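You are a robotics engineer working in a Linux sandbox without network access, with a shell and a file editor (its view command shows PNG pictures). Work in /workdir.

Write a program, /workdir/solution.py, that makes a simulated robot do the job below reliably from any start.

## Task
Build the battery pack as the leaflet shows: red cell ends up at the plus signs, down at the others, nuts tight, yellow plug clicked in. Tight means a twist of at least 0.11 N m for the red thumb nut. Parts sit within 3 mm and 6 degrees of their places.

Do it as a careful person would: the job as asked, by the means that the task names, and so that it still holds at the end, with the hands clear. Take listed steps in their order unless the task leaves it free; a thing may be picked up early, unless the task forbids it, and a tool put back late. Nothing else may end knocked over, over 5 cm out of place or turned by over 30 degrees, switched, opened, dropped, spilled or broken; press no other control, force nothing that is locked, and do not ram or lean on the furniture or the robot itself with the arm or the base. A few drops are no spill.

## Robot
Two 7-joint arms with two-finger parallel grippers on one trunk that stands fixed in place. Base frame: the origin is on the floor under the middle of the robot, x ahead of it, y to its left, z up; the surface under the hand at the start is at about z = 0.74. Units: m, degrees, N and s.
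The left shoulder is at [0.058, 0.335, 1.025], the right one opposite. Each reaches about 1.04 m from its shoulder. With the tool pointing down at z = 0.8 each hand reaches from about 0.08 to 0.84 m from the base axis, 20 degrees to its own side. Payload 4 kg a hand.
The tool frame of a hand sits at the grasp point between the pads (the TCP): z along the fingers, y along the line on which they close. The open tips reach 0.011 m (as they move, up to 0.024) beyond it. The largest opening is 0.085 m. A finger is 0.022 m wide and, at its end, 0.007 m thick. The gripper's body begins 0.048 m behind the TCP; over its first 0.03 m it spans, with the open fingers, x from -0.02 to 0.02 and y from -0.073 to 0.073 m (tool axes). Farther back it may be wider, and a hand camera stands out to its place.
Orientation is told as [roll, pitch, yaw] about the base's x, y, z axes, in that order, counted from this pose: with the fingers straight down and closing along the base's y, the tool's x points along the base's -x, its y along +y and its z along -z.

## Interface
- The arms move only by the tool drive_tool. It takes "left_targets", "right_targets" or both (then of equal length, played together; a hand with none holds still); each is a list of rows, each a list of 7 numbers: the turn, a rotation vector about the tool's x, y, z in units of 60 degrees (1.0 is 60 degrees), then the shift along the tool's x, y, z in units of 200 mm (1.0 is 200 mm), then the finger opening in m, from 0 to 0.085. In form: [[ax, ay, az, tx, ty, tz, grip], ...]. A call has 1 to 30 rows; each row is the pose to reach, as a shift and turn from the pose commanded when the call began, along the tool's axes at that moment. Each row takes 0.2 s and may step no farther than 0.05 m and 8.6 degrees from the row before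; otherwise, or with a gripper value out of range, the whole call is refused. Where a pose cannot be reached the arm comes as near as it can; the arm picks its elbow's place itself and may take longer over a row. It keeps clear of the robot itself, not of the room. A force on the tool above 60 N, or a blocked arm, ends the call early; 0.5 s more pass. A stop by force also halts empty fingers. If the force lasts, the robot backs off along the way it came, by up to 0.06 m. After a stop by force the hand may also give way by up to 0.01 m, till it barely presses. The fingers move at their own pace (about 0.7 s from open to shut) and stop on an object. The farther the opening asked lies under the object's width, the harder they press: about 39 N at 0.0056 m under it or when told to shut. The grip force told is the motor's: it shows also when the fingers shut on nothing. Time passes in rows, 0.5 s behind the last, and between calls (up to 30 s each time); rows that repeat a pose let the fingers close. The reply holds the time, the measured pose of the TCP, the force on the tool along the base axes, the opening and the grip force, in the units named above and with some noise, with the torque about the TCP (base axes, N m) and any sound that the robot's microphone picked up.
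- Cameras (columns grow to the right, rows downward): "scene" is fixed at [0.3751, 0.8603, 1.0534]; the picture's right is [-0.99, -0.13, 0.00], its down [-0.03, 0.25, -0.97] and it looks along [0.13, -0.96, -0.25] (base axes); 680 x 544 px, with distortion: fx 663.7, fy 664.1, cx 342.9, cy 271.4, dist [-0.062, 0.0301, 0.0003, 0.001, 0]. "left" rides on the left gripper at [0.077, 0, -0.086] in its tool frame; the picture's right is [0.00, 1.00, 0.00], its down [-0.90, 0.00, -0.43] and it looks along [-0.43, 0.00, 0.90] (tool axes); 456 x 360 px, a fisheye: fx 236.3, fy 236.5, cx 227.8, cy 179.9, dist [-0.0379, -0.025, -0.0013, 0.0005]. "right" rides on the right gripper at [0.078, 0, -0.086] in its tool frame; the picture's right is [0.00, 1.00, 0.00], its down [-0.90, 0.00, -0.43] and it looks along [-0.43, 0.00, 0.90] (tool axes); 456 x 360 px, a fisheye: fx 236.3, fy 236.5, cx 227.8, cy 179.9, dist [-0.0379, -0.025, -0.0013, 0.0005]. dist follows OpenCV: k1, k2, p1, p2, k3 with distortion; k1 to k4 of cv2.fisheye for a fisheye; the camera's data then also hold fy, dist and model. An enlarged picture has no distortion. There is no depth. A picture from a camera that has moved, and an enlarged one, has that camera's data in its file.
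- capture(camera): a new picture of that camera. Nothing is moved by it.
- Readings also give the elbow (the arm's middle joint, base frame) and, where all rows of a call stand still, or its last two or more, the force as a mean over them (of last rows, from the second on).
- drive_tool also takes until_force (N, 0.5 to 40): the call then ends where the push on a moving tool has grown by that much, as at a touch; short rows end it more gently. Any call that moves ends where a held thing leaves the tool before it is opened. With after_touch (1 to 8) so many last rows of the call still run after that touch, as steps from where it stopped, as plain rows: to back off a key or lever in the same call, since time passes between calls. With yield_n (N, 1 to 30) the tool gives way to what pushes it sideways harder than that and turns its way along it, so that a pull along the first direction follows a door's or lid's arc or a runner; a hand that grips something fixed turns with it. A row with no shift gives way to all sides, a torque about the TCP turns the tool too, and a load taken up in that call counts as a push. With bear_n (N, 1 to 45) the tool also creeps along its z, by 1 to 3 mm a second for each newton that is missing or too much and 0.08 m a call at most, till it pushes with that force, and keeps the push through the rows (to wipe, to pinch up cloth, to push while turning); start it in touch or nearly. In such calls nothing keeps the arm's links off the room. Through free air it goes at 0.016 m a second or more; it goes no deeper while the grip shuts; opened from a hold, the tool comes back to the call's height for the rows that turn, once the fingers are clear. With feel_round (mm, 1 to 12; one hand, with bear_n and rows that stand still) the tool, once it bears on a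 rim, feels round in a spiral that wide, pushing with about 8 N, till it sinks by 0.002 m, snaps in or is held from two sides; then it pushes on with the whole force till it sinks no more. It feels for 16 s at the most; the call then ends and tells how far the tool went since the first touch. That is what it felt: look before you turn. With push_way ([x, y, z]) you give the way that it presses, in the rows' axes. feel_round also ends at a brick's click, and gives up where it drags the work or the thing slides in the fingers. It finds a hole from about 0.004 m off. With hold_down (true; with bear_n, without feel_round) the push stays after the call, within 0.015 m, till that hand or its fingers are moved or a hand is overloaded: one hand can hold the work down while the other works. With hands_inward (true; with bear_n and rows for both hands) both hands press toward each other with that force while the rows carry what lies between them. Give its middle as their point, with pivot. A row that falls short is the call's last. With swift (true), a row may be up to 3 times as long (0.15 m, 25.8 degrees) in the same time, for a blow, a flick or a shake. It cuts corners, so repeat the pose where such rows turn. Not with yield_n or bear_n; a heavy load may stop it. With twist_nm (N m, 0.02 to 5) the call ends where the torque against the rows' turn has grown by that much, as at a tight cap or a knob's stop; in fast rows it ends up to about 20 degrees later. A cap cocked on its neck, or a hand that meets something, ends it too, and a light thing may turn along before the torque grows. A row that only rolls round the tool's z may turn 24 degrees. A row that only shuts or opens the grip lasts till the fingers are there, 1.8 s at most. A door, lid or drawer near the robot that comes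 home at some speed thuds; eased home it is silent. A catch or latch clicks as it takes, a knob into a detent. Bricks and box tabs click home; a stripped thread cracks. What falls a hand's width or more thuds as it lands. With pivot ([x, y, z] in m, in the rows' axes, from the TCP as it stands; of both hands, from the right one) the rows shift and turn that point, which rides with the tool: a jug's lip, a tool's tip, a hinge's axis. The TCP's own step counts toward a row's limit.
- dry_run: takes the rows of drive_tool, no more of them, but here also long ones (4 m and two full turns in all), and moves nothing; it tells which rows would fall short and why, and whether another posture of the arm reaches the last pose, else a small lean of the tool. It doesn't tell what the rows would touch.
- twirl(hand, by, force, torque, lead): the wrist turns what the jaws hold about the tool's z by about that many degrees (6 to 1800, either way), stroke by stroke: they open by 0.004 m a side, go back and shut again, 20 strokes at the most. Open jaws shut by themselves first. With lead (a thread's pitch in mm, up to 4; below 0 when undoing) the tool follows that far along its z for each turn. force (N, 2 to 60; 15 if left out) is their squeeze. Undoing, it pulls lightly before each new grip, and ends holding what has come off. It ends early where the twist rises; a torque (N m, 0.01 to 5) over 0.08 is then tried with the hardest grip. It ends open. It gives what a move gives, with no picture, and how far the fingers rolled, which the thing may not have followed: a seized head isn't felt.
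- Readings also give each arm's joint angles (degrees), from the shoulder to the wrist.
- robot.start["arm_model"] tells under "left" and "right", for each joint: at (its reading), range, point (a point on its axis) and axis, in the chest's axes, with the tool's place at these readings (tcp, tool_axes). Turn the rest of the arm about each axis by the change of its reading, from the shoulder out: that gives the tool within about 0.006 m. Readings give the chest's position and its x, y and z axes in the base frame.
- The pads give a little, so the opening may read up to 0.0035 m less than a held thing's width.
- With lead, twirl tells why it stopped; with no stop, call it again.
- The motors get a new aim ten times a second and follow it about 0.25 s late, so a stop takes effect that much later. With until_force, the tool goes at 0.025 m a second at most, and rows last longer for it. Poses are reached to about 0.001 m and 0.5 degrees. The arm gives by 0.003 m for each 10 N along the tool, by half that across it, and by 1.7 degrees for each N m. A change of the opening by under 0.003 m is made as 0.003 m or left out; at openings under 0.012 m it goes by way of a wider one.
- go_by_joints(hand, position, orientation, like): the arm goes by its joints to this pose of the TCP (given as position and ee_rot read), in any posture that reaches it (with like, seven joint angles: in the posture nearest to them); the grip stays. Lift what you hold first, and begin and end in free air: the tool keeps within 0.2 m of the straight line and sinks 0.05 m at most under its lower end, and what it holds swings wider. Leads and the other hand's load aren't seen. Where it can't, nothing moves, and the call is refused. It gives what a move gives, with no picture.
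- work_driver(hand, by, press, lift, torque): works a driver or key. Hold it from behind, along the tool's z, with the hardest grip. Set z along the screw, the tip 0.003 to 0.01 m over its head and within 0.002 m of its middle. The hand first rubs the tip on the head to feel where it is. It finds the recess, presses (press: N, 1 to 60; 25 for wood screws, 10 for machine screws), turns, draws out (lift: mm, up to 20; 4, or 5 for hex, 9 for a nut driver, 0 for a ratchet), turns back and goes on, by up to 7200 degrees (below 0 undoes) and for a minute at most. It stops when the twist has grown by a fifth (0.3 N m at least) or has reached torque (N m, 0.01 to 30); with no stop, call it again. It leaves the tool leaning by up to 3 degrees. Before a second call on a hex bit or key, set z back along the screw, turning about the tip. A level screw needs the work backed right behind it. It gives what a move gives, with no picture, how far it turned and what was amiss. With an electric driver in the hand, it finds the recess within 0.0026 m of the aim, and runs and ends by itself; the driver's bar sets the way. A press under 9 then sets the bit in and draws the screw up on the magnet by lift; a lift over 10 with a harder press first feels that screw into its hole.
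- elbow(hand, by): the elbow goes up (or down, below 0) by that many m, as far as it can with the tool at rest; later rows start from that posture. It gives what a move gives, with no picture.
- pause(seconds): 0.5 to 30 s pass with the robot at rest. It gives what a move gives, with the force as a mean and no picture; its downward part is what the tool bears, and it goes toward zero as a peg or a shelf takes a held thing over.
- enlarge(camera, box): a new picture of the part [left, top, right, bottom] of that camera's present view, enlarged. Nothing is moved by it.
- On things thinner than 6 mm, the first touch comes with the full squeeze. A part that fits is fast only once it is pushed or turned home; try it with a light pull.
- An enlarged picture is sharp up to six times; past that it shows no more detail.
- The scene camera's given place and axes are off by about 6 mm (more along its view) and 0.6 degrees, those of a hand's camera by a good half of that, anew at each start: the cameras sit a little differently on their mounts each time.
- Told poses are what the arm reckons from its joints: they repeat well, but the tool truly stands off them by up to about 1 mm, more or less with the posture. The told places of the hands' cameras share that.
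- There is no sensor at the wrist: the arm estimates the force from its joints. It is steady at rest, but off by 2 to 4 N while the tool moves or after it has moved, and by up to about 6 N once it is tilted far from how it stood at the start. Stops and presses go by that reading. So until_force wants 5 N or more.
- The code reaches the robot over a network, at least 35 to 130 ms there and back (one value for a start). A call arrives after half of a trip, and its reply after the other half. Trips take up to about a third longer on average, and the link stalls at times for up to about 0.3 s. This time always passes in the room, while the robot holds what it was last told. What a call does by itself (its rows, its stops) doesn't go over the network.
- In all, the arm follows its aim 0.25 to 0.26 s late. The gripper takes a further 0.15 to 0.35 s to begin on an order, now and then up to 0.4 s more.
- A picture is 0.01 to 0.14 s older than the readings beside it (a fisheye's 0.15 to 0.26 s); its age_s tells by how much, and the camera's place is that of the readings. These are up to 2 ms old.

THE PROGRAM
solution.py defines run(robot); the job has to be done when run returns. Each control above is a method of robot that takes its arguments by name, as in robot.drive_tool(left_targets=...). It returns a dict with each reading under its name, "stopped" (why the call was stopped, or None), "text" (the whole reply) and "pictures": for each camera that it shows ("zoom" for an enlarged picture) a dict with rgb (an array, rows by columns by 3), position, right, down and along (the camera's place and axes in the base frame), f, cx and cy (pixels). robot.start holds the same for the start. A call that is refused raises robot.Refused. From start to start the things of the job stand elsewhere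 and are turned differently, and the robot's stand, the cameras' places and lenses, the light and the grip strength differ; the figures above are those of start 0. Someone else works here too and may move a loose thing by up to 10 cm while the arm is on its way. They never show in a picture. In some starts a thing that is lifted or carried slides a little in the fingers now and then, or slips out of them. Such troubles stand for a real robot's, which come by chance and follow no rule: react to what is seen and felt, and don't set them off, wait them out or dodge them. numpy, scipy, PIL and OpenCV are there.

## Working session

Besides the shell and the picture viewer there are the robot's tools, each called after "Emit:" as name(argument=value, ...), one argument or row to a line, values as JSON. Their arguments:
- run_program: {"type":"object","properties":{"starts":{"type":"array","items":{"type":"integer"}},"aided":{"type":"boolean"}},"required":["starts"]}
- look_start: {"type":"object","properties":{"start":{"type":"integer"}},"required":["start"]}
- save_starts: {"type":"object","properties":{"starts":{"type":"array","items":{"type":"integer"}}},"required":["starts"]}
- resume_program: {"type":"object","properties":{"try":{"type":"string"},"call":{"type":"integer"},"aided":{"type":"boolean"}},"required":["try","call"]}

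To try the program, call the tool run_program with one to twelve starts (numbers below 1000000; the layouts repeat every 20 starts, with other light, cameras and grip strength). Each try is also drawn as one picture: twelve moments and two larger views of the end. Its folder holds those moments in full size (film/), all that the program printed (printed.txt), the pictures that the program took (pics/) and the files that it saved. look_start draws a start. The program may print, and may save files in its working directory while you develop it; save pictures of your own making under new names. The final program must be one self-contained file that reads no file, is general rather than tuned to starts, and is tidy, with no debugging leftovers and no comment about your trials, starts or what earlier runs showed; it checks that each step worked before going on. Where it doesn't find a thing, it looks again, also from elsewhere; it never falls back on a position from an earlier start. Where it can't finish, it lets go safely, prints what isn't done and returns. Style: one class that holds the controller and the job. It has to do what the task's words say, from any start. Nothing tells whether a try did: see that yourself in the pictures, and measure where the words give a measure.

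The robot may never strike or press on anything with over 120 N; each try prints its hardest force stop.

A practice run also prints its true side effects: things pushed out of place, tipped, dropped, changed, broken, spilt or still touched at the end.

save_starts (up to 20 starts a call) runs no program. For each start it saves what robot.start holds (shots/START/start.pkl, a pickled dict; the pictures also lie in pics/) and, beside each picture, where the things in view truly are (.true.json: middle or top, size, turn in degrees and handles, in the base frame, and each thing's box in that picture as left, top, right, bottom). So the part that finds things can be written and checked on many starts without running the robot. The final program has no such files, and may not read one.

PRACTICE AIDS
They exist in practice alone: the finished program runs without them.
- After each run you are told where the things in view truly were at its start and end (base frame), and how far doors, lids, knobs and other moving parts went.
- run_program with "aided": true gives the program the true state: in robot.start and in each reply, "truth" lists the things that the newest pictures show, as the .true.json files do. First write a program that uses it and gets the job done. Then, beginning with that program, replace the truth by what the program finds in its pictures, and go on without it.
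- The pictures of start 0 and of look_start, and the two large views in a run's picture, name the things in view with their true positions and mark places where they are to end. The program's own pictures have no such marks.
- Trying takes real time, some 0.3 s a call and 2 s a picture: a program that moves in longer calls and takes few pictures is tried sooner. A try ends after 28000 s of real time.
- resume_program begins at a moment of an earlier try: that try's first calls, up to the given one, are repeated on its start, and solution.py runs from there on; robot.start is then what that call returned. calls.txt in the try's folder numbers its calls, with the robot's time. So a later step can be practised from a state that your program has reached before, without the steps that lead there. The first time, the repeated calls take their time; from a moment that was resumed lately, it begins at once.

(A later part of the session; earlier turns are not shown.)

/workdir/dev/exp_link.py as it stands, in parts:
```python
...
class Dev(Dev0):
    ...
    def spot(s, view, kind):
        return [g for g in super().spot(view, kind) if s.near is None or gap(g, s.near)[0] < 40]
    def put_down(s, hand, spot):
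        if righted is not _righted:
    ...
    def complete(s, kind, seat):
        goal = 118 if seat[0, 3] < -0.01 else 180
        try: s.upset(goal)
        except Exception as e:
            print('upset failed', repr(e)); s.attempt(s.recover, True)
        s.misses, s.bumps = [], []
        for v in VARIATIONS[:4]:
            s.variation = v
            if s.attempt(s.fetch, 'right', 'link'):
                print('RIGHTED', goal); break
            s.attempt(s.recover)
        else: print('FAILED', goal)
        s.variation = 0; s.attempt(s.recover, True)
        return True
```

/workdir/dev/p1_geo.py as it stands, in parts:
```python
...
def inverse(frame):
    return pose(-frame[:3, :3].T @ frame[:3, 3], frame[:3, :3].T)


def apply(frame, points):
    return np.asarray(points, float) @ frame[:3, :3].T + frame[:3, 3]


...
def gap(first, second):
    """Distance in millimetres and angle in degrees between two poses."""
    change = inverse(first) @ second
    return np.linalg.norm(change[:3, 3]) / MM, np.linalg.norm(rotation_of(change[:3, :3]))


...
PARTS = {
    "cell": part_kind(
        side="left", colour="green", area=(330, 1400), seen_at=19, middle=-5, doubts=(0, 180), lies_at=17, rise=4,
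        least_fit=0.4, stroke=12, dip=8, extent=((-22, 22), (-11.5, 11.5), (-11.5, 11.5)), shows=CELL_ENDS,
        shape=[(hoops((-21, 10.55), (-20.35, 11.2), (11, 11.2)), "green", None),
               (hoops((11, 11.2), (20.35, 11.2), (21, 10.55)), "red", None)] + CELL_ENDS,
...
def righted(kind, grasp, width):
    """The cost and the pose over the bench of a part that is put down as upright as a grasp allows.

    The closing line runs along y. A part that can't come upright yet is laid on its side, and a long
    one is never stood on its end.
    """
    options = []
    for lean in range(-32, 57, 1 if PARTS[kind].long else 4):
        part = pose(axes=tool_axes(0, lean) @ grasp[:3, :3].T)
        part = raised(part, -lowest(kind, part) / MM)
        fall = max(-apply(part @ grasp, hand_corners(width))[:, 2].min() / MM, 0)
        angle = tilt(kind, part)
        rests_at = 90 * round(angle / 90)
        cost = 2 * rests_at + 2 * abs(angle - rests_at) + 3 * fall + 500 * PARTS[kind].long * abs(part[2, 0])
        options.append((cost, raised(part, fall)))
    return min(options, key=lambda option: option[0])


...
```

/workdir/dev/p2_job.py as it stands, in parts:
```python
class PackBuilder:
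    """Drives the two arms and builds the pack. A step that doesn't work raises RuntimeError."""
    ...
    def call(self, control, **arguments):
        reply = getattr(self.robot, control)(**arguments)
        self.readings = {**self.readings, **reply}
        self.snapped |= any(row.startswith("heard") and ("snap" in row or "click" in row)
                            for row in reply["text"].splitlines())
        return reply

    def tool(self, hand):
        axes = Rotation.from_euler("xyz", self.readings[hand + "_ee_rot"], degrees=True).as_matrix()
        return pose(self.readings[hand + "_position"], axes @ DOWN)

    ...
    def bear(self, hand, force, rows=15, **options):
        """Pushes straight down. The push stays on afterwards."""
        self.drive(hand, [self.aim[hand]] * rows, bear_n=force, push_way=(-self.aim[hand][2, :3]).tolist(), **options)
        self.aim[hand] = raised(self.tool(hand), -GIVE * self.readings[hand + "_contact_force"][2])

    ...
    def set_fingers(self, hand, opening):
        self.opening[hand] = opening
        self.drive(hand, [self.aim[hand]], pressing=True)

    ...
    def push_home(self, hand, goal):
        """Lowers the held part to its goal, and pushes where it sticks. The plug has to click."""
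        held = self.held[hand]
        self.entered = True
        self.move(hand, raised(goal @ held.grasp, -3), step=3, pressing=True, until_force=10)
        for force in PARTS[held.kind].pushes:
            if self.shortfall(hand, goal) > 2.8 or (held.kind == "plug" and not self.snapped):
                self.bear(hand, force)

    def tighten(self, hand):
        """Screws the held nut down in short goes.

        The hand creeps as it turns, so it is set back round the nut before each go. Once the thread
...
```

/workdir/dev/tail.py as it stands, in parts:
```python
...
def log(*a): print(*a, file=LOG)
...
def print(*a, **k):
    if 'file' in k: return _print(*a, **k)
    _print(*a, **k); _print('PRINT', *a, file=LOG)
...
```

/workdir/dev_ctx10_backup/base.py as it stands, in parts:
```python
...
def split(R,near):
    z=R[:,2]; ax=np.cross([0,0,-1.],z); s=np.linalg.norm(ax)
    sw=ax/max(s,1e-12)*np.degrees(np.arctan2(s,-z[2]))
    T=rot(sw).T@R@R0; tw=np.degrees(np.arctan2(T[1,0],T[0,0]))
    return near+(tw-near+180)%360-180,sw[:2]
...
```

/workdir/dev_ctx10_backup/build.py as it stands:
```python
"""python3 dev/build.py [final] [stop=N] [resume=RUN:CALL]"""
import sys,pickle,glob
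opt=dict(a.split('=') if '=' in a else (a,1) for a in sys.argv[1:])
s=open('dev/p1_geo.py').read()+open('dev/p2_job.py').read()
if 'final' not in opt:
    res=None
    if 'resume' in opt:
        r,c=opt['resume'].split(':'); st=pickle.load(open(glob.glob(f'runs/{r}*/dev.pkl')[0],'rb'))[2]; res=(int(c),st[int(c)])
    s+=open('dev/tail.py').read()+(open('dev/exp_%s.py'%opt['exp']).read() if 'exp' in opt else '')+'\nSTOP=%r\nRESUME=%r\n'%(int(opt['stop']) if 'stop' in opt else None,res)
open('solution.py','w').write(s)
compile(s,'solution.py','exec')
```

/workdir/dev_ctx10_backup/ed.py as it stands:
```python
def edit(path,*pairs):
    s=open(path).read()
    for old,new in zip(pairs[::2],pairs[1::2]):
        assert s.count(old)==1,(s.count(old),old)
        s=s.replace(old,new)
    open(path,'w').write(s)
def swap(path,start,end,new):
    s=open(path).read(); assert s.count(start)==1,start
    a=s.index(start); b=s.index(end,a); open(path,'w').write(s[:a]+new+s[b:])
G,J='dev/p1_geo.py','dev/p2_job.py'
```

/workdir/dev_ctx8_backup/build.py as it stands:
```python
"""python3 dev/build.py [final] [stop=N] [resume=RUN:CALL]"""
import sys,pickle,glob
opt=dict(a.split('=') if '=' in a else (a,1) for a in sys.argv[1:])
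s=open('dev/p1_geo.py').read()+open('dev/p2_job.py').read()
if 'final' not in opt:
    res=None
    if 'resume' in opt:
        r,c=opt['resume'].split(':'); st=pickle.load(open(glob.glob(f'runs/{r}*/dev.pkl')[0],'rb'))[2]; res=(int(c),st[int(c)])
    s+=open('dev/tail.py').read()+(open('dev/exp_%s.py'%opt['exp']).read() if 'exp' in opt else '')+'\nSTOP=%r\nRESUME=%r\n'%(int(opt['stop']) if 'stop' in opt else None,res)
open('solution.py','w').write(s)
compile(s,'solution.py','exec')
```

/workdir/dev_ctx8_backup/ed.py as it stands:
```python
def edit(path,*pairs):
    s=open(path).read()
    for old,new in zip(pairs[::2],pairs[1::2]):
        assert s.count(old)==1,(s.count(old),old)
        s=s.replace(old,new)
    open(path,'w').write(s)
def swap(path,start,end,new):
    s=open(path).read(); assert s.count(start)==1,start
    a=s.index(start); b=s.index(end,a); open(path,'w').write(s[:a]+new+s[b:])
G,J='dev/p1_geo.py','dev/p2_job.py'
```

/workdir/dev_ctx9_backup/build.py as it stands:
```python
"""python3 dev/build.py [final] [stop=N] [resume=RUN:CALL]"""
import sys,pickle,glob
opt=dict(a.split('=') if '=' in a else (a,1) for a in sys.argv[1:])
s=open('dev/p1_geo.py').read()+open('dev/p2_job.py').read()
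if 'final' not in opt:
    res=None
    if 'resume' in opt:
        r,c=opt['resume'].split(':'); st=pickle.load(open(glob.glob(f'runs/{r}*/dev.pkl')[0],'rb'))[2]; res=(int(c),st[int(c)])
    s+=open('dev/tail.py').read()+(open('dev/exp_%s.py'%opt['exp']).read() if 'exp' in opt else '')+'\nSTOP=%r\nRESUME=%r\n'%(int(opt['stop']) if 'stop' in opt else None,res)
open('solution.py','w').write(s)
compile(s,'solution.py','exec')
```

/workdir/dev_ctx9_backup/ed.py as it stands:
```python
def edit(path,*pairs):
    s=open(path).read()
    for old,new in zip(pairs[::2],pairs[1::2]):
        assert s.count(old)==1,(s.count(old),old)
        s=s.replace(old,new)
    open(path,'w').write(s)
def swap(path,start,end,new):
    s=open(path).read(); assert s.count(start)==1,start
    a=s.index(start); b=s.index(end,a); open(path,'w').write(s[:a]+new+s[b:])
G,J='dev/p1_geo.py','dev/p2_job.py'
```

View /workdir/dev/m.png

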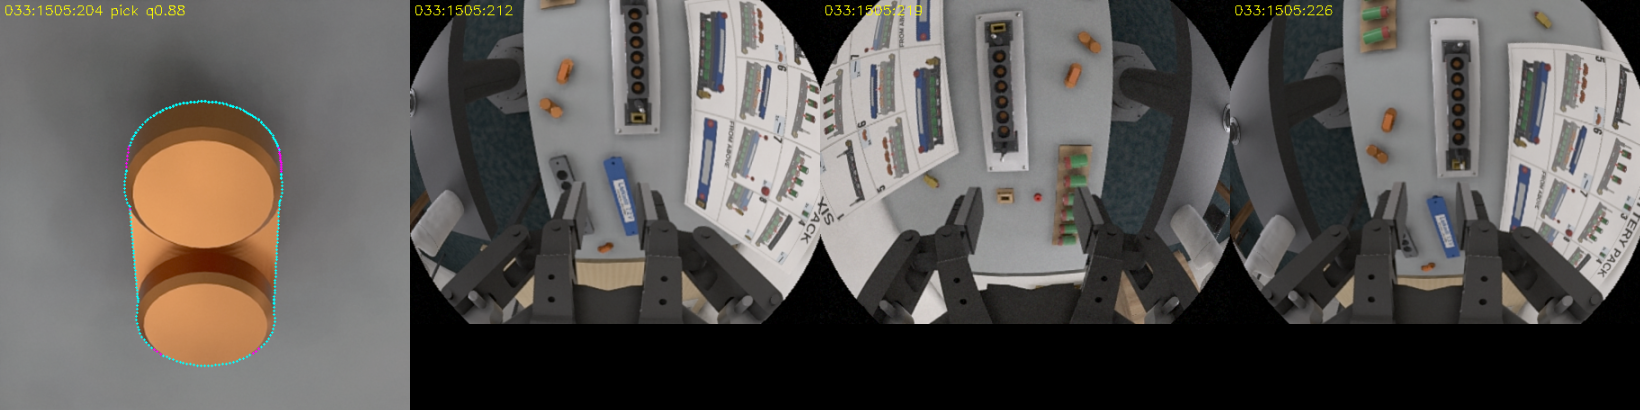

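```bash
cd /workdir && python3 - <<'EOF'
import sys; sys.path.insert(0,'dev')
from ed import *
edit(G,'''    The closing line runs along y. A part that can't come upright yet is laid on its side, and a long
    one is never stood on its end.
    """
    options = []
''','''    The closing line runs along y. A part that can't come upright yet is laid on its side, and is
    never stood on an end from which it would topple.
    """
    options, topples = [], PARTS[kind].long or kind == "link"
''','500 * PARTS[kind].long * abs(part[2, 0])','500 * topples * abs(part[2, 0])')
edit('dev/exp_link.py','''        return [g for g in super().spot(view, kind) if s.near is None or gap(g, s.near)[0] < 40]
''','''        G = [g for g in super().spot(view, kind) if abs(apply(inverse(s.holder), g[:3, 3])[1]) > 0.02 or abs(apply(inverse(s.holder), g[:3, 3])[0]) > 0.1]
        if s.near is None: return G
        others = [np.array(t['centre']) for t in s.robot.start['truth'] if t['name'] == 'copper link']
        return [g for g in G if gap(g, s.near)[0] < 150 and min(np.linalg.norm(g[:2, 3] - o[:2]) for o in others) > 0.012]
''','goal = 118 if seat[0, 3] < -0.01 else 180','goal = 180 if seat[0, 3] < -0.01 else random.choice([90, 118, 180])')
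EOF
python3 dev/build.py exp=link
```

```text
(no output)
```

Emit:
run_program(
  starts=[1501,1505,1509,1503,1518],
  aided=true,
)

```text
start 1501: the program ran to its end; ended at 526 s after 277 calls; force stops 0; side effects: none; picture: runs/034_start1501/film.png
truly, at the start (base frame, m): green cell middle [0.368, 0.306, 0.759], turned -100.0 degrees; green cell middle [0.36, 0.264, 0.759], turned -100.0 degrees; green cell middle [0.353, 0.223, 0.759], turned -100.0 degrees; green cell middle [0.346, 0.181, 0.759], turned -100.0 degrees; green cell middle [0.339, 0.14, 0.759], turned -100.0 degrees; green cell middle [0.331, 0.099, 0.759], turned -100.0 degrees; grey cell frame middle [0.312, -0.19, 0.747], turned -106.0 degrees; copper link middle [0.536, -0.166, 0.748], turned 136.0 degrees; copper link middle [0.579, -0.387, 0.748], turned -96.0 degrees; copper link middle [0.497, -0.413, 0.748], turned 79.0 degrees; blue pack cover middle [0.47, -0.273, 0.747], turned 166.0 degrees; red thumb nut middle [0.506, 0.365, 0.746], turned -36.0 degrees; red thumb nut middle [0.476, 0.285, 0.746], turned -147.0 degrees; yellow arming plug middle [0.463, 0.166, 0.746], turned -8.0 degrees; plug rest middle [0.497, 0.209, 0.746], turned -95.0 degrees; cell board middle [0.35, 0.202, 0.745], turned -100.0 degrees
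truly, at the end (base frame, m): green cell middle [0.368, 0.305, 0.759], turned -100.0 degrees; green cell middle [0.36, 0.264, 0.759], turned -100.0 degrees; green cell middle [0.353, 0.223, 0.759], turned -102.0 degrees; green cell middle [0.346, 0.181, 0.759], turned -100.0 degrees; green cell middle [0.339, 0.14, 0.759], turned -100.0 degrees; green cell middle [0.331, 0.099, 0.759], turned -100.0 degrees; grey cell frame middle [0.312, -0.19, 0.747], turned -106.0 degrees; copper link middle [0.396, 0.006, 0.748], turned -94.0 degrees; copper link middle [0.579, -0.387, 0.748], turned -96.0 degrees; copper link middle [0.497, -0.413, 0.748], turned 79.0 degrees; blue pack cover middle [0.47, -0.273, 0.747], turned 166.0 degrees; red thumb nut middle [0.506, 0.365, 0.746], turned -36.0 degrees; red thumb nut middle [0.476, 0.285, 0.746], turned -147.0 degrees; yellow arming plug middle [0.463, 0.166, 0.746], turned -8.0 degrees; folded yellow club t-shirt middle [0.385, 0.674, 0.771], turned -93.0 degrees; cell board middle [0.35, 0.202, 0.745], turned -100.0 degrees
Trouble: the right arm is at its limit.
RIGHTED 180
upset failed RuntimeError('the left arm is at its limit')
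Trouble: the link slipped out of the right hand.
RIGHTED 180
The pack is built.

start 1505: the program ran to its end; ended at 494 s after 261 calls; force stops 0; side effects: none; picture: runs/034_start1505/film.png
truly, at the start (base frame, m): green cell middle [0.44, 0.346, 0.759], turned -89.0 degrees; green cell middle [0.44, 0.304, 0.759], turned -89.0 degrees; green cell middle [0.441, 0.262, 0.759], turned -89.0 degrees; green cell middle [0.442, 0.22, 0.759], turned -89.0 degrees; green cell middle [0.443, 0.178, 0.759], turned -89.0 degrees; green cell middle [0.444, 0.136, 0.759], turned -89.0 degrees; grey cell frame middle [0.455, -0.281, 0.747], turned -77.0 degrees; copper link middle [0.458, -0.021, 0.748], turned -110.0 degrees; copper link middle [0.518, -0.435, 0.748], turned 37.0 degrees; copper link middle [0.679, -0.359, 0.748], turned 13.0 degrees; blue pack cover middle [0.563, -0.28, 0.747], turned -76.0 degrees; red thumb nut middle [0.661, 0.273, 0.746], turned 114.0 degrees; red thumb nut middle [0.513, 0.223, 0.746], turned 130.0 degrees; yellow arming plug middle [0.74, 0.19, 0.746], turned -38.0 degrees; cell board middle [0.442, 0.241, 0.745], turned -89.0 degrees; plug rest middle [0.581, 0.223, 0.746], turned -88.0 degrees
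truly, at the end (base frame, m): green cell middle [0.44, 0.346, 0.759], turned -89.0 degrees; green cell middle [0.44, 0.304, 0.759], turned -89.0 degrees; green cell middle [0.441, 0.262, 0.759], turned -89.0 degrees; green cell middle [0.442, 0.22, 0.759], turned -89.0 degrees; green cell middle [0.443, 0.178, 0.759], turned -89.0 degrees; green cell middle [0.444, 0.136, 0.759], turned -89.0 degrees; grey cell frame middle [0.455, -0.281, 0.747], turned -77.0 degrees; copper link middle [0.458, -0.021, 0.748], turned -110.0 degrees; copper link middle [0.518, -0.435, 0.748], turned 37.0 degrees; copper link middle [0.504, 0.009, 0.748], turned -88.0 degrees; blue pack cover middle [0.563, -0.28, 0.747], turned -76.0 degrees; red thumb nut middle [0.661, 0.273, 0.746], turned 114.0 degrees; red thumb nut middle [0.513, 0.223, 0.746], turned 130.0 degrees; yellow arming plug middle [0.74, 0.19, 0.746], turned -38.0 degrees; cell board middle [0.442, 0.241, 0.745], turned -89.0 degrees; folded yellow club t-shirt middle [0.415, 0.672, 0.771], turned -87.0 degrees
RIGHTED 180
RIGHTED 90
The pack is built.

start 1509: the program ran to its end; ended at 548 s after 261 calls; force stops 0; side effects: none; picture: runs/034_start1509/film.png
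truly, at the start (base frame, m): green cell middle [0.616, 0.32, 0.759], turned -94.0 degrees; green cell middle [0.614, 0.278, 0.759], turned -94.0 degrees; green cell middle [0.611, 0.236, 0.759], turned -94.0 degrees; green cell middle [0.608, 0.194, 0.759], turned -94.0 degrees; green cell middle [0.606, 0.152, 0.759], turned -94.0 degrees; green cell middle [0.603, 0.111, 0.759], turned -94.0 degrees; grey cell frame middle [0.529, -0.321, 0.747], turned -97.0 degrees; copper link middle [0.754, -0.235, 0.748], turned -133.0 degrees; copper link middle [0.548, -0.179, 0.748], turned 67.0 degrees; copper link middle [0.739, -0.325, 0.748], turned -139.0 degrees; blue pack cover middle [0.662, -0.302, 0.747], turned -102.0 degrees; red thumb nut middle [0.824, 0.341, 0.746], turned 122.0 degrees; red thumb nut middle [0.71, 0.244, 0.746], turned 119.0 degrees; yellow arming plug middle [0.803, 0.136, 0.746], turned -37.0 degrees; cell board middle [0.61, 0.215, 0.745], turned -94.0 degrees; cell holder middle [0.713, -0.046, 0.784], turned -97.0 degrees
truly, at the end (base frame, m): green cell middle [0.616, 0.32, 0.759], turned -94.0 degrees; green cell middle [0.614, 0.278, 0.759], turned -94.0 degrees; green cell middle [0.611, 0.236, 0.759], turned -94.0 degrees; green cell middle [0.608, 0.194, 0.759], turned -94.0 degrees; green cell middle [0.606, 0.152, 0.759], turned -94.0 degrees; green cell middle [0.603, 0.111, 0.759], turned -94.0 degrees; grey cell frame middle [0.529, -0.321, 0.747], turned -97.0 degrees; copper link middle [0.64, -0.025, 0.748], turned -97.0 degrees; copper link middle [0.548, -0.179, 0.748], turned 67.0 degrees; copper link middle [0.739, -0.325, 0.748], turned -139.0 degrees; blue pack cover middle [0.662, -0.302, 0.747], turned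 -102.0 degrees; red thumb nut middle [0.824, 0.341, 0.746], turned 122.0 degrees; red thumb nut middle [0.71, 0.244, 0.746], turned 119.0 degrees; yellow arming plug middle [0.803, 0.136, 0.746], turned -37.0 degrees; damper middle [0.416, -0.766, 0.8], turned -97.0 degrees; cell board middle [0.61, 0.215, 0.745], turned -94.0 degrees
RIGHTED 180
RIGHTED 90
The pack is built.

start 1503: the program ran to its end; ended at 572 s after 289 calls; force stops 0; side effects: none; picture: runs/034_start1503/film.png
truly, at the start (base frame, m): green cell middle [0.414, 0.267, 0.759], turned -88.0 degrees; green cell middle [0.415, 0.225, 0.759], turned -88.0 degrees; green cell middle [0.416, 0.183, 0.759], turned -88.0 degrees; green cell middle [0.417, 0.141, 0.759], turned -88.0 degrees; green cell middle [0.419, 0.099, 0.759], turned -88.0 degrees; green cell middle [0.42, 0.057, 0.759], turned -88.0 degrees; grey cell frame middle [0.314, -0.425, 0.747], turned -94.0 degrees; copper link middle [0.479, -0.299, 0.748], turned 16.0 degrees; copper link middle [0.392, -0.23, 0.748], turned -27.0 degrees; copper link middle [0.522, -0.419, 0.748], turned -140.0 degrees; blue pack cover middle [0.42, -0.475, 0.747], turned 98.0 degrees; red thumb nut middle [0.586, 0.236, 0.746], turned -117.0 degrees; red thumb nut middle [0.497, 0.2, 0.746], turned 170.0 degrees; yellow arming plug middle [0.62, 0.18, 0.746], turned 163.0 degrees; plug rest middle [0.528, 0.116, 0.746], turned -94.0 degrees; cell board middle [0.417, 0.162, 0.745], turned -88.0 degrees
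truly, at the end (base frame, m): green cell middle [0.414, 0.267, 0.759], turned -88.0 degrees; green cell middle [0.415, 0.225, 0.759], turned -88.0 degrees; green cell middle [0.416, 0.183, 0.759], turned -88.0 degrees; green cell middle [0.417, 0.141, 0.759], turned -88.0 degrees; green cell middle [0.419, 0.099, 0.759], turned -88.0 degrees; green cell middle [0.42, 0.057, 0.759], turned -88.0 degrees; grey cell frame middle [0.314, -0.425, 0.747], turned -94.0 degrees; copper link middle [0.479, -0.299, 0.748], turned 16.0 degrees; copper link middle [0.429, -0.089, 0.748], turned -94.0 degrees; copper link middle [0.522, -0.419, 0.748], turned -140.0 degrees; blue pack cover middle [0.42, -0.475, 0.747], turned 98.0 degrees; red thumb nut middle [0.586, 0.236, 0.746], turned -117.0 degrees; red thumb nut middle [0.497, 0.2, 0.746], turned 170.0 degrees; yellow arming plug middle [0.62, 0.18, 0.746], turned 163.0 degrees; folded yellow club t-shirt middle [0.412, 0.58, 0.771], turned -93.0 degrees; folded yellow club t-shirt middle [0.415, 0.584, 0.75], turned -95.0 degrees
upset failed RuntimeError('the left arm is at its limit')
Trouble: the left arm is at its limit.
Trouble: the link slipped out of the left hand.
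RIGHTED 180
upset failed RuntimeError('the link slipped out of the left hand')
RIGHTED 180
The pack is built.

start 1518: the program ran to its end; ended at 888 s after 473 calls; force stops 0; side effects: none; picture: runs/034_start1518/film.png
truly, at the start (base frame, m): green cell middle [0.46, 0.268, 0.759], turned -100.0 degrees; green cell middle [0.453, 0.226, 0.759], turned -100.0 degrees; green cell middle [0.446, 0.185, 0.759], turned -100.0 degrees; green cell middle [0.438, 0.144, 0.759], turned -100.0 degrees; green cell middle [0.431, 0.102, 0.759], turned -100.0 degrees; green cell middle [0.424, 0.061, 0.759], turned -100.0 degrees; grey cell frame middle [0.379, -0.211, 0.747], turned -78.0 degrees; copper link middle [0.635, -0.408, 0.748], turned 45.0 degrees; copper link middle [0.393, -0.074, 0.748], turned -14.0 degrees; copper link middle [0.646, -0.283, 0.748], turned 92.0 degrees; blue pack cover middle [0.486, -0.283, 0.747], turned 86.0 degrees; red thumb nut middle [0.553, 0.426, 0.746], turned 17.0 degrees; red thumb nut middle [0.703, 0.231, 0.746], turned 9.0 degrees; yellow arming plug middle [0.616, 0.165, 0.746], turned -137.0 degrees; cell holder middle [0.522, -0.026, 0.784], turned -96.0 degrees; leaflet middle [0.755, -0.037, 0.873], turned -96.0 degrees
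truly, at the end (base frame, m): green cell middle [0.46, 0.268, 0.759], turned -100.0 degrees; green cell middle [0.453, 0.226, 0.759], turned -100.0 degrees; green cell middle [0.446, 0.185, 0.759], turned -100.0 degrees; green cell middle [0.438, 0.144, 0.759], turned -100.0 degrees; green cell middle [0.431, 0.102, 0.759], turned -100.0 degrees; green cell middle [0.424, 0.061, 0.759], turned -100.0 degrees; grey cell frame middle [0.379, -0.211, 0.747], turned -78.0 degrees; copper link middle [0.635, -0.408, 0.748], turned 45.0 degrees; copper link middle [0.393, -0.074, 0.748], turned -14.0 degrees; copper link middle [0.445, -0.038, 0.748], turned -96.0 degrees; blue pack cover middle [0.486, -0.283, 0.747], turned 86.0 degrees; red thumb nut middle [0.553, 0.426, 0.746], turned 17.0 degrees; red thumb nut middle [0.703, 0.231, 0.746], turned 9.0 degrees; yellow arming plug middle [0.616, 0.165, 0.746], turned -137.0 degrees; folded yellow club t-shirt middle [0.45, 0.661, 0.771], turned -94.0 degrees; folded yellow club t-shirt middle [0.454, 0.665, 0.75], turned -97.0 degrees
RIGHTED 180
RIGHTED 90
The pack is built.
```

```bash
cd /workdir; for s in 1503 1518; do echo "## $s"; grep "UPSET\|TRUE\|PRINT\|out of reach\|[0-9] put_down" runs/034_start$s/log.txt | sed -e 's/ T \[[^]]*\]//; s/ F \[[^]]*\]//' | cut -c1-230; done
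```

```text
## 1503
UPSET 180 now 0
71 t136 put_down<relay<upset<complete l 10 [ 378.  -164.8  766.1] [0.5, 56.1, -146.6] o28.1 J(91 75 26 58 26 75 -125) 
   TRUE copper link [  64. -100.   11.] yaw 39 tilt 90 [0.74, 0.761]
75 t140 travel<park<search<upset<complete l 26 [ 378.1 -164.5  811.3] [-0.4, 56.1, -147.3] o37.5 J(92 71 27 59 27 77 -122) ['left hand out of reach, approached as far as the arm can: row 1 (row 1: the arm would meet the other arm;
PRINT upset failed RuntimeError('the left arm is at its limit')
76 t141 travel<park l 26 [ 378.2 -164.5  811.1] [-0.4, 56.1, -147.3] o37.5 J(92 71 27 59 27 77 -122) ['left hand out of reach, approached as far as the arm can: row 1 (row 1: the arm would meet the other arm; short by 0.039 m and 
PRINT Trouble: the left arm is at its limit.
PRINT Trouble: the link slipped out of the left hand.
120 t239 put_down<relay<fetch l 10 [ 405.6 -136.3  761.6] [-0.2, 56.0, 86.0] o47.1 J(3 69 -40 109 69 -19 8) 
   TRUE copper link [ 70. -96.   9.] yaw 92 tilt 118 [0.736, 0.762]
146 t297 put_down<relay<fetch r 10 [511.8 224.6 761.2] [0.2, 56.0, -93.8] o46.7 J(6 80 -55 87 7 1 69) 
PRINT RIGHTED 180
192 t386 put_down<set_aside<recover r 10 [430.1 -81.7 774.3] [0.2, -16.0, -93.6] o12.0 J(27 49 -24 94 34 57 18) 
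UPSET 180 now 0
PRINT upset failed RuntimeError('the link slipped out of the left hand')
237 t475 put_down<relay<fetch r 10 [410.  -79.3 766.2] [0.3, -31.9, -94.4] o47.1 J(20 72 -60 83 63 96 -6) 
   TRUE copper link [ 11. -95.   9.] yaw 270 tilt 118 [0.736, 0.762]
260 t517 put_down<relay<fetch l 10 [ 406.5 -135.   761.6] [-0.6, 56.1, 85.6] o46.7 J(-4 76 -52 109 45 -8 39) 
PRINT RIGHTED 180
285 t565 put_down<set_aside<recover r 10 [429.6 -87.7 772.5] [0.1, 0.0, -93.8] o12.0 J(-4 61 -64 106 65 60 -2) 
PRINT The pack is built.
## 1518
UPSET 180 now 0
70 t131 put_down<relay<upset<complete r 10 [542.6 254.4 765.7] [0.0, 56.1, -117.7] o28.1 J(33 64 -19 91 16 -27 12) 
   TRUE copper link [-289.    0.    9.] yaw 69 tilt 118 [0.736, 0.762]
UPSET 180 now 122
125 t238 put_down<relay<upset<complete l 10 [550.7 263.1 761.3] [0.3, 56.0, 111.0] o46.8 J(-62 86 -66 106 32 24 73) 
UPSET 180 now 180
203 t379 put_down<relay<fetch r 10 [429.9   1.1 767.2] [0.2, -32.0, -95.8] o47.2 J(45 64 -16 63 29 85 18) 
   TRUE copper link [ 13. -94.   9.] yaw 270 tilt 118 [0.736, 0.762]
226 t421 put_down<relay<fetch l 10 [556.  264.8 761.4] [0.5, 55.9, 84.5] o47.2 J(-52 96 -80 79 37 66 86) 
PRINT RIGHTED 180
271 t507 put_down<set_aside<recover r 10 [447.6 -23.2 774. ] [0.4, -32.2, -95.8] o12.1 J(41 63 -18 66 32 85 18) 
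UPSET 90 now 0
294 t549 put_down<relay<upset<complete l 10 [575.8 278.8 765.5] [-0.5, 56.1, 49.9] o28.1 J(-26 95 -77 34 34 108 118) 
   TRUE copper link [-280.   12.    9.] yaw 237 tilt 118 [0.736, 0.762]
UPSET 90 now 122
345 t643 put_down<relay<upset<complete l 10 [427.5  -5.8 763.8] [-0.2, 32.1, -141.4] o47.2 J(60 51 -2 95 46 50 -135) 
   TRUE copper link [ -9. -85.   9.] yaw 224 tilt 118 [0.736, 0.762]
UPSET 90 now 122
369 t689 put_down<relay<upset<complete l 10 [426.8  -6.3 765.1] [-0.2, -7.9, 34.6] o47.2 J(17 59 -54 96 64 61 49) 
   TRUE copper link [ -8. -85.   9.] yaw 220 tilt 118 [0.736, 0.762]
UPSET 90 now 122
394 t739 put_down<relay<upset<complete l 10 [428.4  -3.6 765.2] [0.0, -8.1, -84.2] o47.2 J(39 43 1 102 -13 29 -123) 
   TRUE copper link [ 13. -92.   9.] yaw 102 tilt 118 [0.736, 0.762]
418 t787 put_down<relay<fetch l 10 [555.8 264.8 761.1] [-0.2, 55.9, 84.1] o47.2 J(-47 81 -55 80 6 58 109) 
PRINT RIGHTED 90
469 t881 put_down<set_aside<recover r 10 [446.1 -27.3 774.2] [0.1, -23.9, -95.5] o12.1 J(34 59 -26 75 36 76 15) 
PRINT The pack is built.
```

```bash
cd /workdir && cp -r dev dev_ctx11_backup; python3 - <<'EOF'
import glob,re,collections
c=collections.Counter(); heard=collections.Counter()
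for f in sorted(glob.glob('runs/0[23]*/log.txt')):
    L=open(f).read()
    if '=== STEP plug' in L:
        P=L.split('=== STEP plug')[1]; m=re.findall(r'short (\S+) snapped (\w+)',P)
        if m: c[m[-1][1],P.count('bear<push_home')]+=1
        if m and m[-1][1]=='False': print(f,m)
    for s in L.split('=== STEP ')[1:]:
        for h in re.findall(r"heard: ([^']*)",s): heard[s.split()[0],h]+=1
print(c); print(heard)
EOF
```

```text
Counter({('True', 1): 58, ('True', 2): 6})
Counter({('plug', 'snap'): 64, ('frame', 'thud'): 9, ('cover', 'thud'): 4, ('plug', 'thud'): 4, ('nut', 'thud'): 2, ('cell', 'thud, thud'): 1})
```

```bash
cd /workdir && cat dev/exp_probe.py | head -40; grep -l "PROBE" runs/*/log.txt | head; grep -h "PROBE" runs/*/log.txt | head -30 | cut -c1-200
```

```text
Dev0 = Dev
class Dev(Dev0):
    def say(s, what, h):
        r = s.readings
        _print(what, (np.array(r[h + '_position']) * 1000).round(1), r[h + '_ee_rot'], 'F', r[h + '_contact_force'], 'J', np.round(r[h + '_joint angles']).astype(int), 'E', np.round(r[h + '_elbow'], 2), [l[:300] for l in r['text'].split('\n') if l and not l.startswith(('left_', 'right_', 'chest', 't:')) and 'allow a turn' not in l] or '')
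    def rows(s, what, h, rows, **o):
        s.call('drive_tool', **{h + '_targets': [[0, 0, 0, 0, 0, z / 200, s.opening[h] * MM] for z in rows]}, **o); s.say(what, h)
    def build(s):
        s.say('start', 'left'); s.park('left'); s.say('parked', 'left')
        s.park('right'); s.say('parked', 'right')
        for p in ((533, 54, 962), (524, 113, 858), (532, 23, 858)):
            s.attempt(s.travel, 'left', pose(np.array(p) * MM, tool_axes(95))); s.say('cal', 'left')
        s.attempt(s.park, 'left'); s.say('parked', 'left')
        r = s.readings['right_joint angles']
        s.call('go_by_joints', hand='left', position=[.38, .43, 1.0], orientation=[0, 0, 120], like=[-r[0], r[1], -r[2], r[3], -r[4], r[5], -r[6]]); s.say('gbj', 'left')
        h = 'right'; s.opening[h] = 0
        s.travel(h, pose((.52, -.45, .80), tool_axes(-90))); s.say('over', h)
        s.rows('touch', h, np.arange(1, 16) * 3, until_force=10)
        s.rows('bear15', h, [0] * 15, bear_n=15)
        s.rows('zero', h, [0] * 3)
        s.rows('up10', h, [-10] * 3)
        s.rows('up10', h, [-10] * 3)
        s.rows('touch', h, np.arange(1, 16) * 3, until_force=10)
        s.rows('bear15', h, [0] * 15, bear_n=15, push_way=[0, 0, 1])
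        s.rows('bear22', h, [0] * 15, bear_n=22, push_way=[0, 0, 1])
        s.call('pause', seconds=1); s.say('pause', h)
        s.rows('up30', h, [-10, -20, -30, -30, -30])
        s.call('pause', seconds=2); s.say('pause', h)
        s.rows('zero', h, [0] * 3)
        s.rows('up10', h, [-10] * 3)
        s.rows('touch', h, np.arange(1, 20) * 3, until_force=10)
        s.rows('bear22', h, [0] * 15, bear_n=22, push_way=[0, 0, 1])
        s.rows('up1', h, [-1] * 3)
        s.rows('up20', h, [-20] * 3)
        for k in range(8):
            s.call('drive_tool', right_targets=[[0, 0, (1 + k % 3 * .37) / 60, (2 + .31 * k) / 200, (2.2 - .27 * k) / 200, 0, 0]] + [[0] * 7] * 3); s.say('wiggle', h)
```

```bash
cd /workdir && python3 - <<'EOF'
import sys; sys.path.insert(0,'dev')
from ed import *
edit(J,'''                self.bear(hand, force)

''','''                self.bear(hand, force)
        if held.kind == "plug" and not self.snapped:
            raise RuntimeError("the plug doesn't click in")

''')
EOF
cat > dev/exp_torque.py <<'EOF'

Dev0 = Dev
class Dev(Dev0):
    way = -1
    def steps(s): return [x for x in PackBuilder.steps(s) if x[0] in ('frame', 'cover', 'nut')]
    def nut(s, h):
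        r = s.call('capture', camera=h); s.views[s.n] = {'gains': 1, 'hands': []}
        return [(t['yaw'], t['centre'][2]) for t in r['truth'] if t['name'] == 'red thumb nut' and np.linalg.norm(np.array(t['centre'][:2]) - s.tool(h)[:2, 3]) < 0.02]
    def tighten(s, h):
        super().tighten(h); s.way *= -1
        log('PROBE open', s.call('pause', seconds=1)[h + '_torque'], s.nut(h))
        s.set_fingers(h, 0)
        for k in range(16):
            r = s.call('pause', seconds=1); log('PROBE', s.way, k, 'yaw', r[h + '_ee_rot'][2], 'Tz', r[h + '_torque'][2], s.nut(h) if k % 2 else '')
            s.call('drive_tool', **{h + '_targets': [[0, 0, s.way * 1.0 / 60, 0, 0, 0, 0]] * 2})
        s.aim[h] = s.tool(h); s.set_fingers(h, 30)
        log('PROBE open', s.call('pause', seconds=1)[h + '_torque'], s.nut(h))
EOF
python3 dev/build.py exp=torque
```

```text
(no output)
```

Emit:
run_program(
  starts=[1500,1513],
  aided=true,
)

```text
start 1500: the program ran to its end; ended at 902 s after 360 calls; force stops 0; side effects: none; picture: runs/035_start1500/film.png
truly, at the start (base frame, m): green cell middle [0.493, 0.286, 0.759], turned -98.0 degrees; green cell middle [0.487, 0.245, 0.759], turned -98.0 degrees; green cell middle [0.482, 0.203, 0.759], turned -98.0 degrees; green cell middle [0.476, 0.162, 0.759], turned -98.0 degrees; green cell middle [0.47, 0.12, 0.759], turned -98.0 degrees; green cell middle [0.464, 0.078, 0.759], turned -98.0 degrees; grey cell frame middle [0.446, -0.28, 0.747], turned -78.0 degrees; copper link middle [0.687, 0.019, 0.748], turned 4.0 degrees; copper link middle [0.73, -0.351, 0.748], turned 39.0 degrees; copper link middle [0.48, 0.009, 0.748], turned 22.0 degrees; blue pack cover middle [0.576, -0.319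, 0.747], turned -99.0 degrees; red thumb nut middle [0.599, 0.343, 0.746], turned 83.0 degrees; red thumb nut middle [0.709, 0.273, 0.746], turned 20.0 degrees; yellow arming plug middle [0.564, 0.188, 0.746], turned -127.0 degrees; cell board middle [0.479, 0.182, 0.745], turned -98.0 degrees; cell holder middle [0.602, -0.034, 0.784], turned -95.0 degrees
truly, at the end (base frame, m): green cell middle [0.493, 0.286, 0.759], turned -98.0 degrees; green cell middle [0.487, 0.245, 0.759], turned -98.0 degrees; green cell middle [0.482, 0.203, 0.759], turned -98.0 degrees; green cell middle [0.476, 0.162, 0.759], turned -98.0 degrees; green cell middle [0.47, 0.12, 0.759], turned -98.0 degrees; green cell middle [0.464, 0.078, 0.759], turned -98.0 degrees; grey cell frame middle [0.603, -0.022, 0.791], turned -95.0 degrees; copper link middle [0.687, 0.019, 0.748], turned 4.0 degrees; copper link middle [0.73, -0.351, 0.748], turned 39.0 degrees; copper link middle [0.48, 0.009, 0.748], turned 22.0 degrees; blue pack cover middle [0.603, -0.022, 0.805], turned -95.0 degrees; red thumb nut middle [0.595, -0.114, 0.818], turned -157.0 degrees; red thumb nut middle [0.611, 0.069, 0.818], turned 11.0 degrees; yellow arming plug middle [0.564, 0.188, 0.746], turned -127.0 degrees; cell board middle [0.479, 0.182, 0.745], turned -98.0 degrees; damper middle [0.393, -0.769, 0.8], turned -95.0 degrees
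The pack is built.

start 1513: the program ran to its end; ended at 798 s after 308 calls; force stops 0; side effects: none; picture: runs/035_start1513/film.png
truly, at the start (base frame, m): green cell middle [0.394, 0.327, 0.759], turned -99.0 degrees; green cell middle [0.388, 0.286, 0.759], turned -99.0 degrees; green cell middle [0.381, 0.245, 0.759], turned -99.0 degrees; green cell middle [0.375, 0.203, 0.759], turned -99.0 degrees; green cell middle [0.368, 0.162, 0.759], turned -99.0 degrees; green cell middle [0.362, 0.12, 0.759], turned -99.0 degrees; grey cell frame middle [0.372, -0.238, 0.747], turned -92.0 degrees; copper link middle [0.355, -0.419, 0.748], turned -104.0 degrees; copper link middle [0.679, -0.395, 0.748], turned 121.0 degrees; copper link middle [0.599, -0.37, 0.748], turned -4.0 degrees; blue pack cover middle [0.434, -0.335, 0.747], turned -88.0 degrees; red thumb nut middle [0.486, 0.253, 0.746], turned 38.0 degrees; red thumb nut middle [0.552, 0.206, 0.746], turned -61.0 degrees; yellow arming plug middle [0.577, 0.122, 0.746], turned -59.0 degrees; plug rest middle [0.506, 0.153, 0.746], turned -92.0 degrees; cell board middle [0.378, 0.224, 0.745], turned -99.0 degrees
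truly, at the end (base frame, m): green cell middle [0.394, 0.327, 0.759], turned -99.0 degrees; green cell middle [0.388, 0.286, 0.759], turned -99.0 degrees; green cell middle [0.381, 0.245, 0.759], turned -99.0 degrees; green cell middle [0.375, 0.203, 0.759], turned -99.0 degrees; green cell middle [0.368, 0.162, 0.759], turned -99.0 degrees; green cell middle [0.362, 0.12, 0.759], turned -99.0 degrees; grey cell frame middle [0.489, -0.057, 0.791], turned -92.0 degrees; copper link middle [0.355, -0.419, 0.748], turned -104.0 degrees; copper link middle [0.679, -0.395, 0.748], turned 121.0 degrees; copper link middle [0.599, -0.37, 0.748], turned -4.0 degrees; blue pack cover middle [0.489, -0.057, 0.805], turned -92.0 degrees; red thumb nut middle [0.487, -0.149, 0.818], turned 70.0 degrees; red thumb nut middle [0.492, 0.035, 0.818], turned -47.0 degrees; yellow arming plug middle [0.577, 0.122, 0.746], turned -59.0 degrees; cell board middle [0.378, 0.224, 0.745], turned -99.0 degrees; plug rest middle [0.506, 0.153, 0.746], turned -92.0 degrees
The pack is built.
```

```bash
cd /workdir && for s in 1500 1513; do grep PROBE runs/035_start$s/log.txt | sed -e 's/PROBE //; s/yaw //' | tr '\n' ';' | sed -e 's/;open/\nopen/g'; echo; grep "torque asked" runs/035_start$s/log.txt | cut -c1-130; done
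```

```text
open [-0.17, 0.11, -0.34] [(19.0, 0.818)];1 0 125.8 Tz -0.35 ;1 1 125.1 Tz -0.21 [(19.0, 0.818)];1 2 124.2 Tz -0.15 ;1 3 123.2 Tz -0.19 [(18.0, 0.818)];1 4 122.2 Tz -0.2 ;1 5 121.3 Tz -0.14 [(17.0, 0.818)];1 6 120.0 Tz -0.13 ;1 7 119.1 Tz 0.03 [(15.0, 0.818)];1 8 118.3 Tz 0.02 ;1 9 117.0 Tz 0.0 [(14.0, 0.818)];1 10 116.1 Tz 0.01 ;1 11 115.3 Tz 0.04 [(12.0, 0.818)];1 12 114.0 Tz -0.05 ;1 13 113.2 Tz -0.01 [(11.0, 0.818)];1 14 112.3 Tz -0.11 ;1 15 111.1 Tz -0.09 [(10.0, 0.818)]
open [-0.07, -0.07, -0.22] [(10.0, 0.818)]
open [-0.09, -0.33, -0.07] [(-160.0, 0.818)];-1 0 81.1 Tz -0.05 ;-1 1 81.8 Tz -0.06 [(-160.0, 0.818)];-1 2 82.8 Tz -0.07 ;-1 3 83.8 Tz -0.01 [(-160.0, 0.818)];-1 4 84.8 Tz -0.01 ;-1 5 85.8 Tz 0.07 [(-160.0, 0.818)];-1 6 86.6 Tz -0.01 ;-1 7 87.7 Tz 0.09 [(-160.0, 0.818)];-1 8 88.6 Tz -0.01 ;-1 9 89.6 Tz 0.01 [(-160.0, 0.818)];-1 10 90.6 Tz -0.07 ;-1 11 91.6 Tz -0.15 [(-159.0, 0.818)];-1 12 92.6 Tz -0.05 ;-1 13 93.5 Tz -0.19 [(-159.0, 0.818)];-1 14 94.5 Tz -0.05 ;-1 15 95.6 Tz -0.16 [(-158.0, 0.818)]
open [0.07, -0.33, 0.0] [(-157.0, 0.818)];
173 t466 tighten l 0 [611.   69.7 841.4] [-0.2, 0.0, 125.7] F [0.2, 1.3, 0.1] T [-0.18, 0.11, -0.34] o24.4 J(21 52 -9 65 8 64 24) 
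310 t846 tighten r 0 [ 595.8 -113.2  841.1] [0.6, 0.2, 81.0] F [-1.3, -0.2, 2.0] T [-0.07, -0.34, -0.08] o24.8 J(34 49 24 74 -21 6
open [-0.11, -0.14, -0.04] [(-39.0, 0.818)];1 0 103.1 Tz 0.01 ;1 1 102.5 Tz 0.05 [(-40.0, 0.818)];1 2 101.6 Tz 0.07 ;1 3 100.6 Tz 0.1 [(-41.0, 0.818)];1 4 99.6 Tz 0.13 ;1 5 98.5 Tz 0.09 [(-42.0, 0.818)];1 6 97.6 Tz 0.1 ;1 7 96.5 Tz 0.07 [(-43.0, 0.818)];1 8 95.6 Tz 0.05 ;1 9 94.5 Tz 0.05 [(-44.0, 0.818)];1 10 93.7 Tz 0.07 ;1 11 92.4 Tz 0.11 [(-45.0, 0.818)];1 12 91.5 Tz 0.1 ;1 13 90.5 Tz 0.11 [(-46.0, 0.818)];1 14 89.7 Tz 0.04 ;1 15 88.6 Tz 0.08 [(-47.0, 0.818)]
open [-0.16, -0.09, -0.01] [(-47.0, 0.818)]
open [-0.04, -0.37, 0.05] [(56.0, 0.818)];-1 0 91.5 Tz 0.05 ;-1 1 92.6 Tz 0.08 [(56.0, 0.818)];-1 2 93.6 Tz 0.07 ;-1 3 94.5 Tz 0.0 [(57.0, 0.818)];-1 4 95.5 Tz -0.01 ;-1 5 96.4 Tz 0.0 [(59.0, 0.818)];-1 6 97.4 Tz 0.02 ;-1 7 98.5 Tz 0.08 [(61.0, 0.818)];-1 8 99.4 Tz 0.0 ;-1 9 100.4 Tz 0.04 [(63.0, 0.818)];-1 10 101.4 Tz 0.08 ;-1 11 102.5 Tz 0.07 [(65.0, 0.818)];-1 12 103.5 Tz -0.05 ;-1 13 104.4 Tz -0.08 [(67.0, 0.818)];-1 14 105.6 Tz -0.12 ;-1 15 106.5 Tz -0.07 [(69.0, 0.818)]
open [-0.18, -0.29, -0.03] [(70.0, 0.818)];
158 t430 tighten l 0 [492.3  34.9 840.6] [0.4, 0.1, 103.1] F [-1.4, 1.1, 0.4] T [-0.08, -0.13, -0.03] o24.4 J(24 42 -17 86 14 54 3
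258 t743 tighten l 0 [ 486.9 -149.7  840.8] [0.5, 0.7, 91.5] F [-1.4, 1.1, 0.9] T [-0.04, -0.34, 0.05] o24.4 J(43 57 -13 55 11 70 
```

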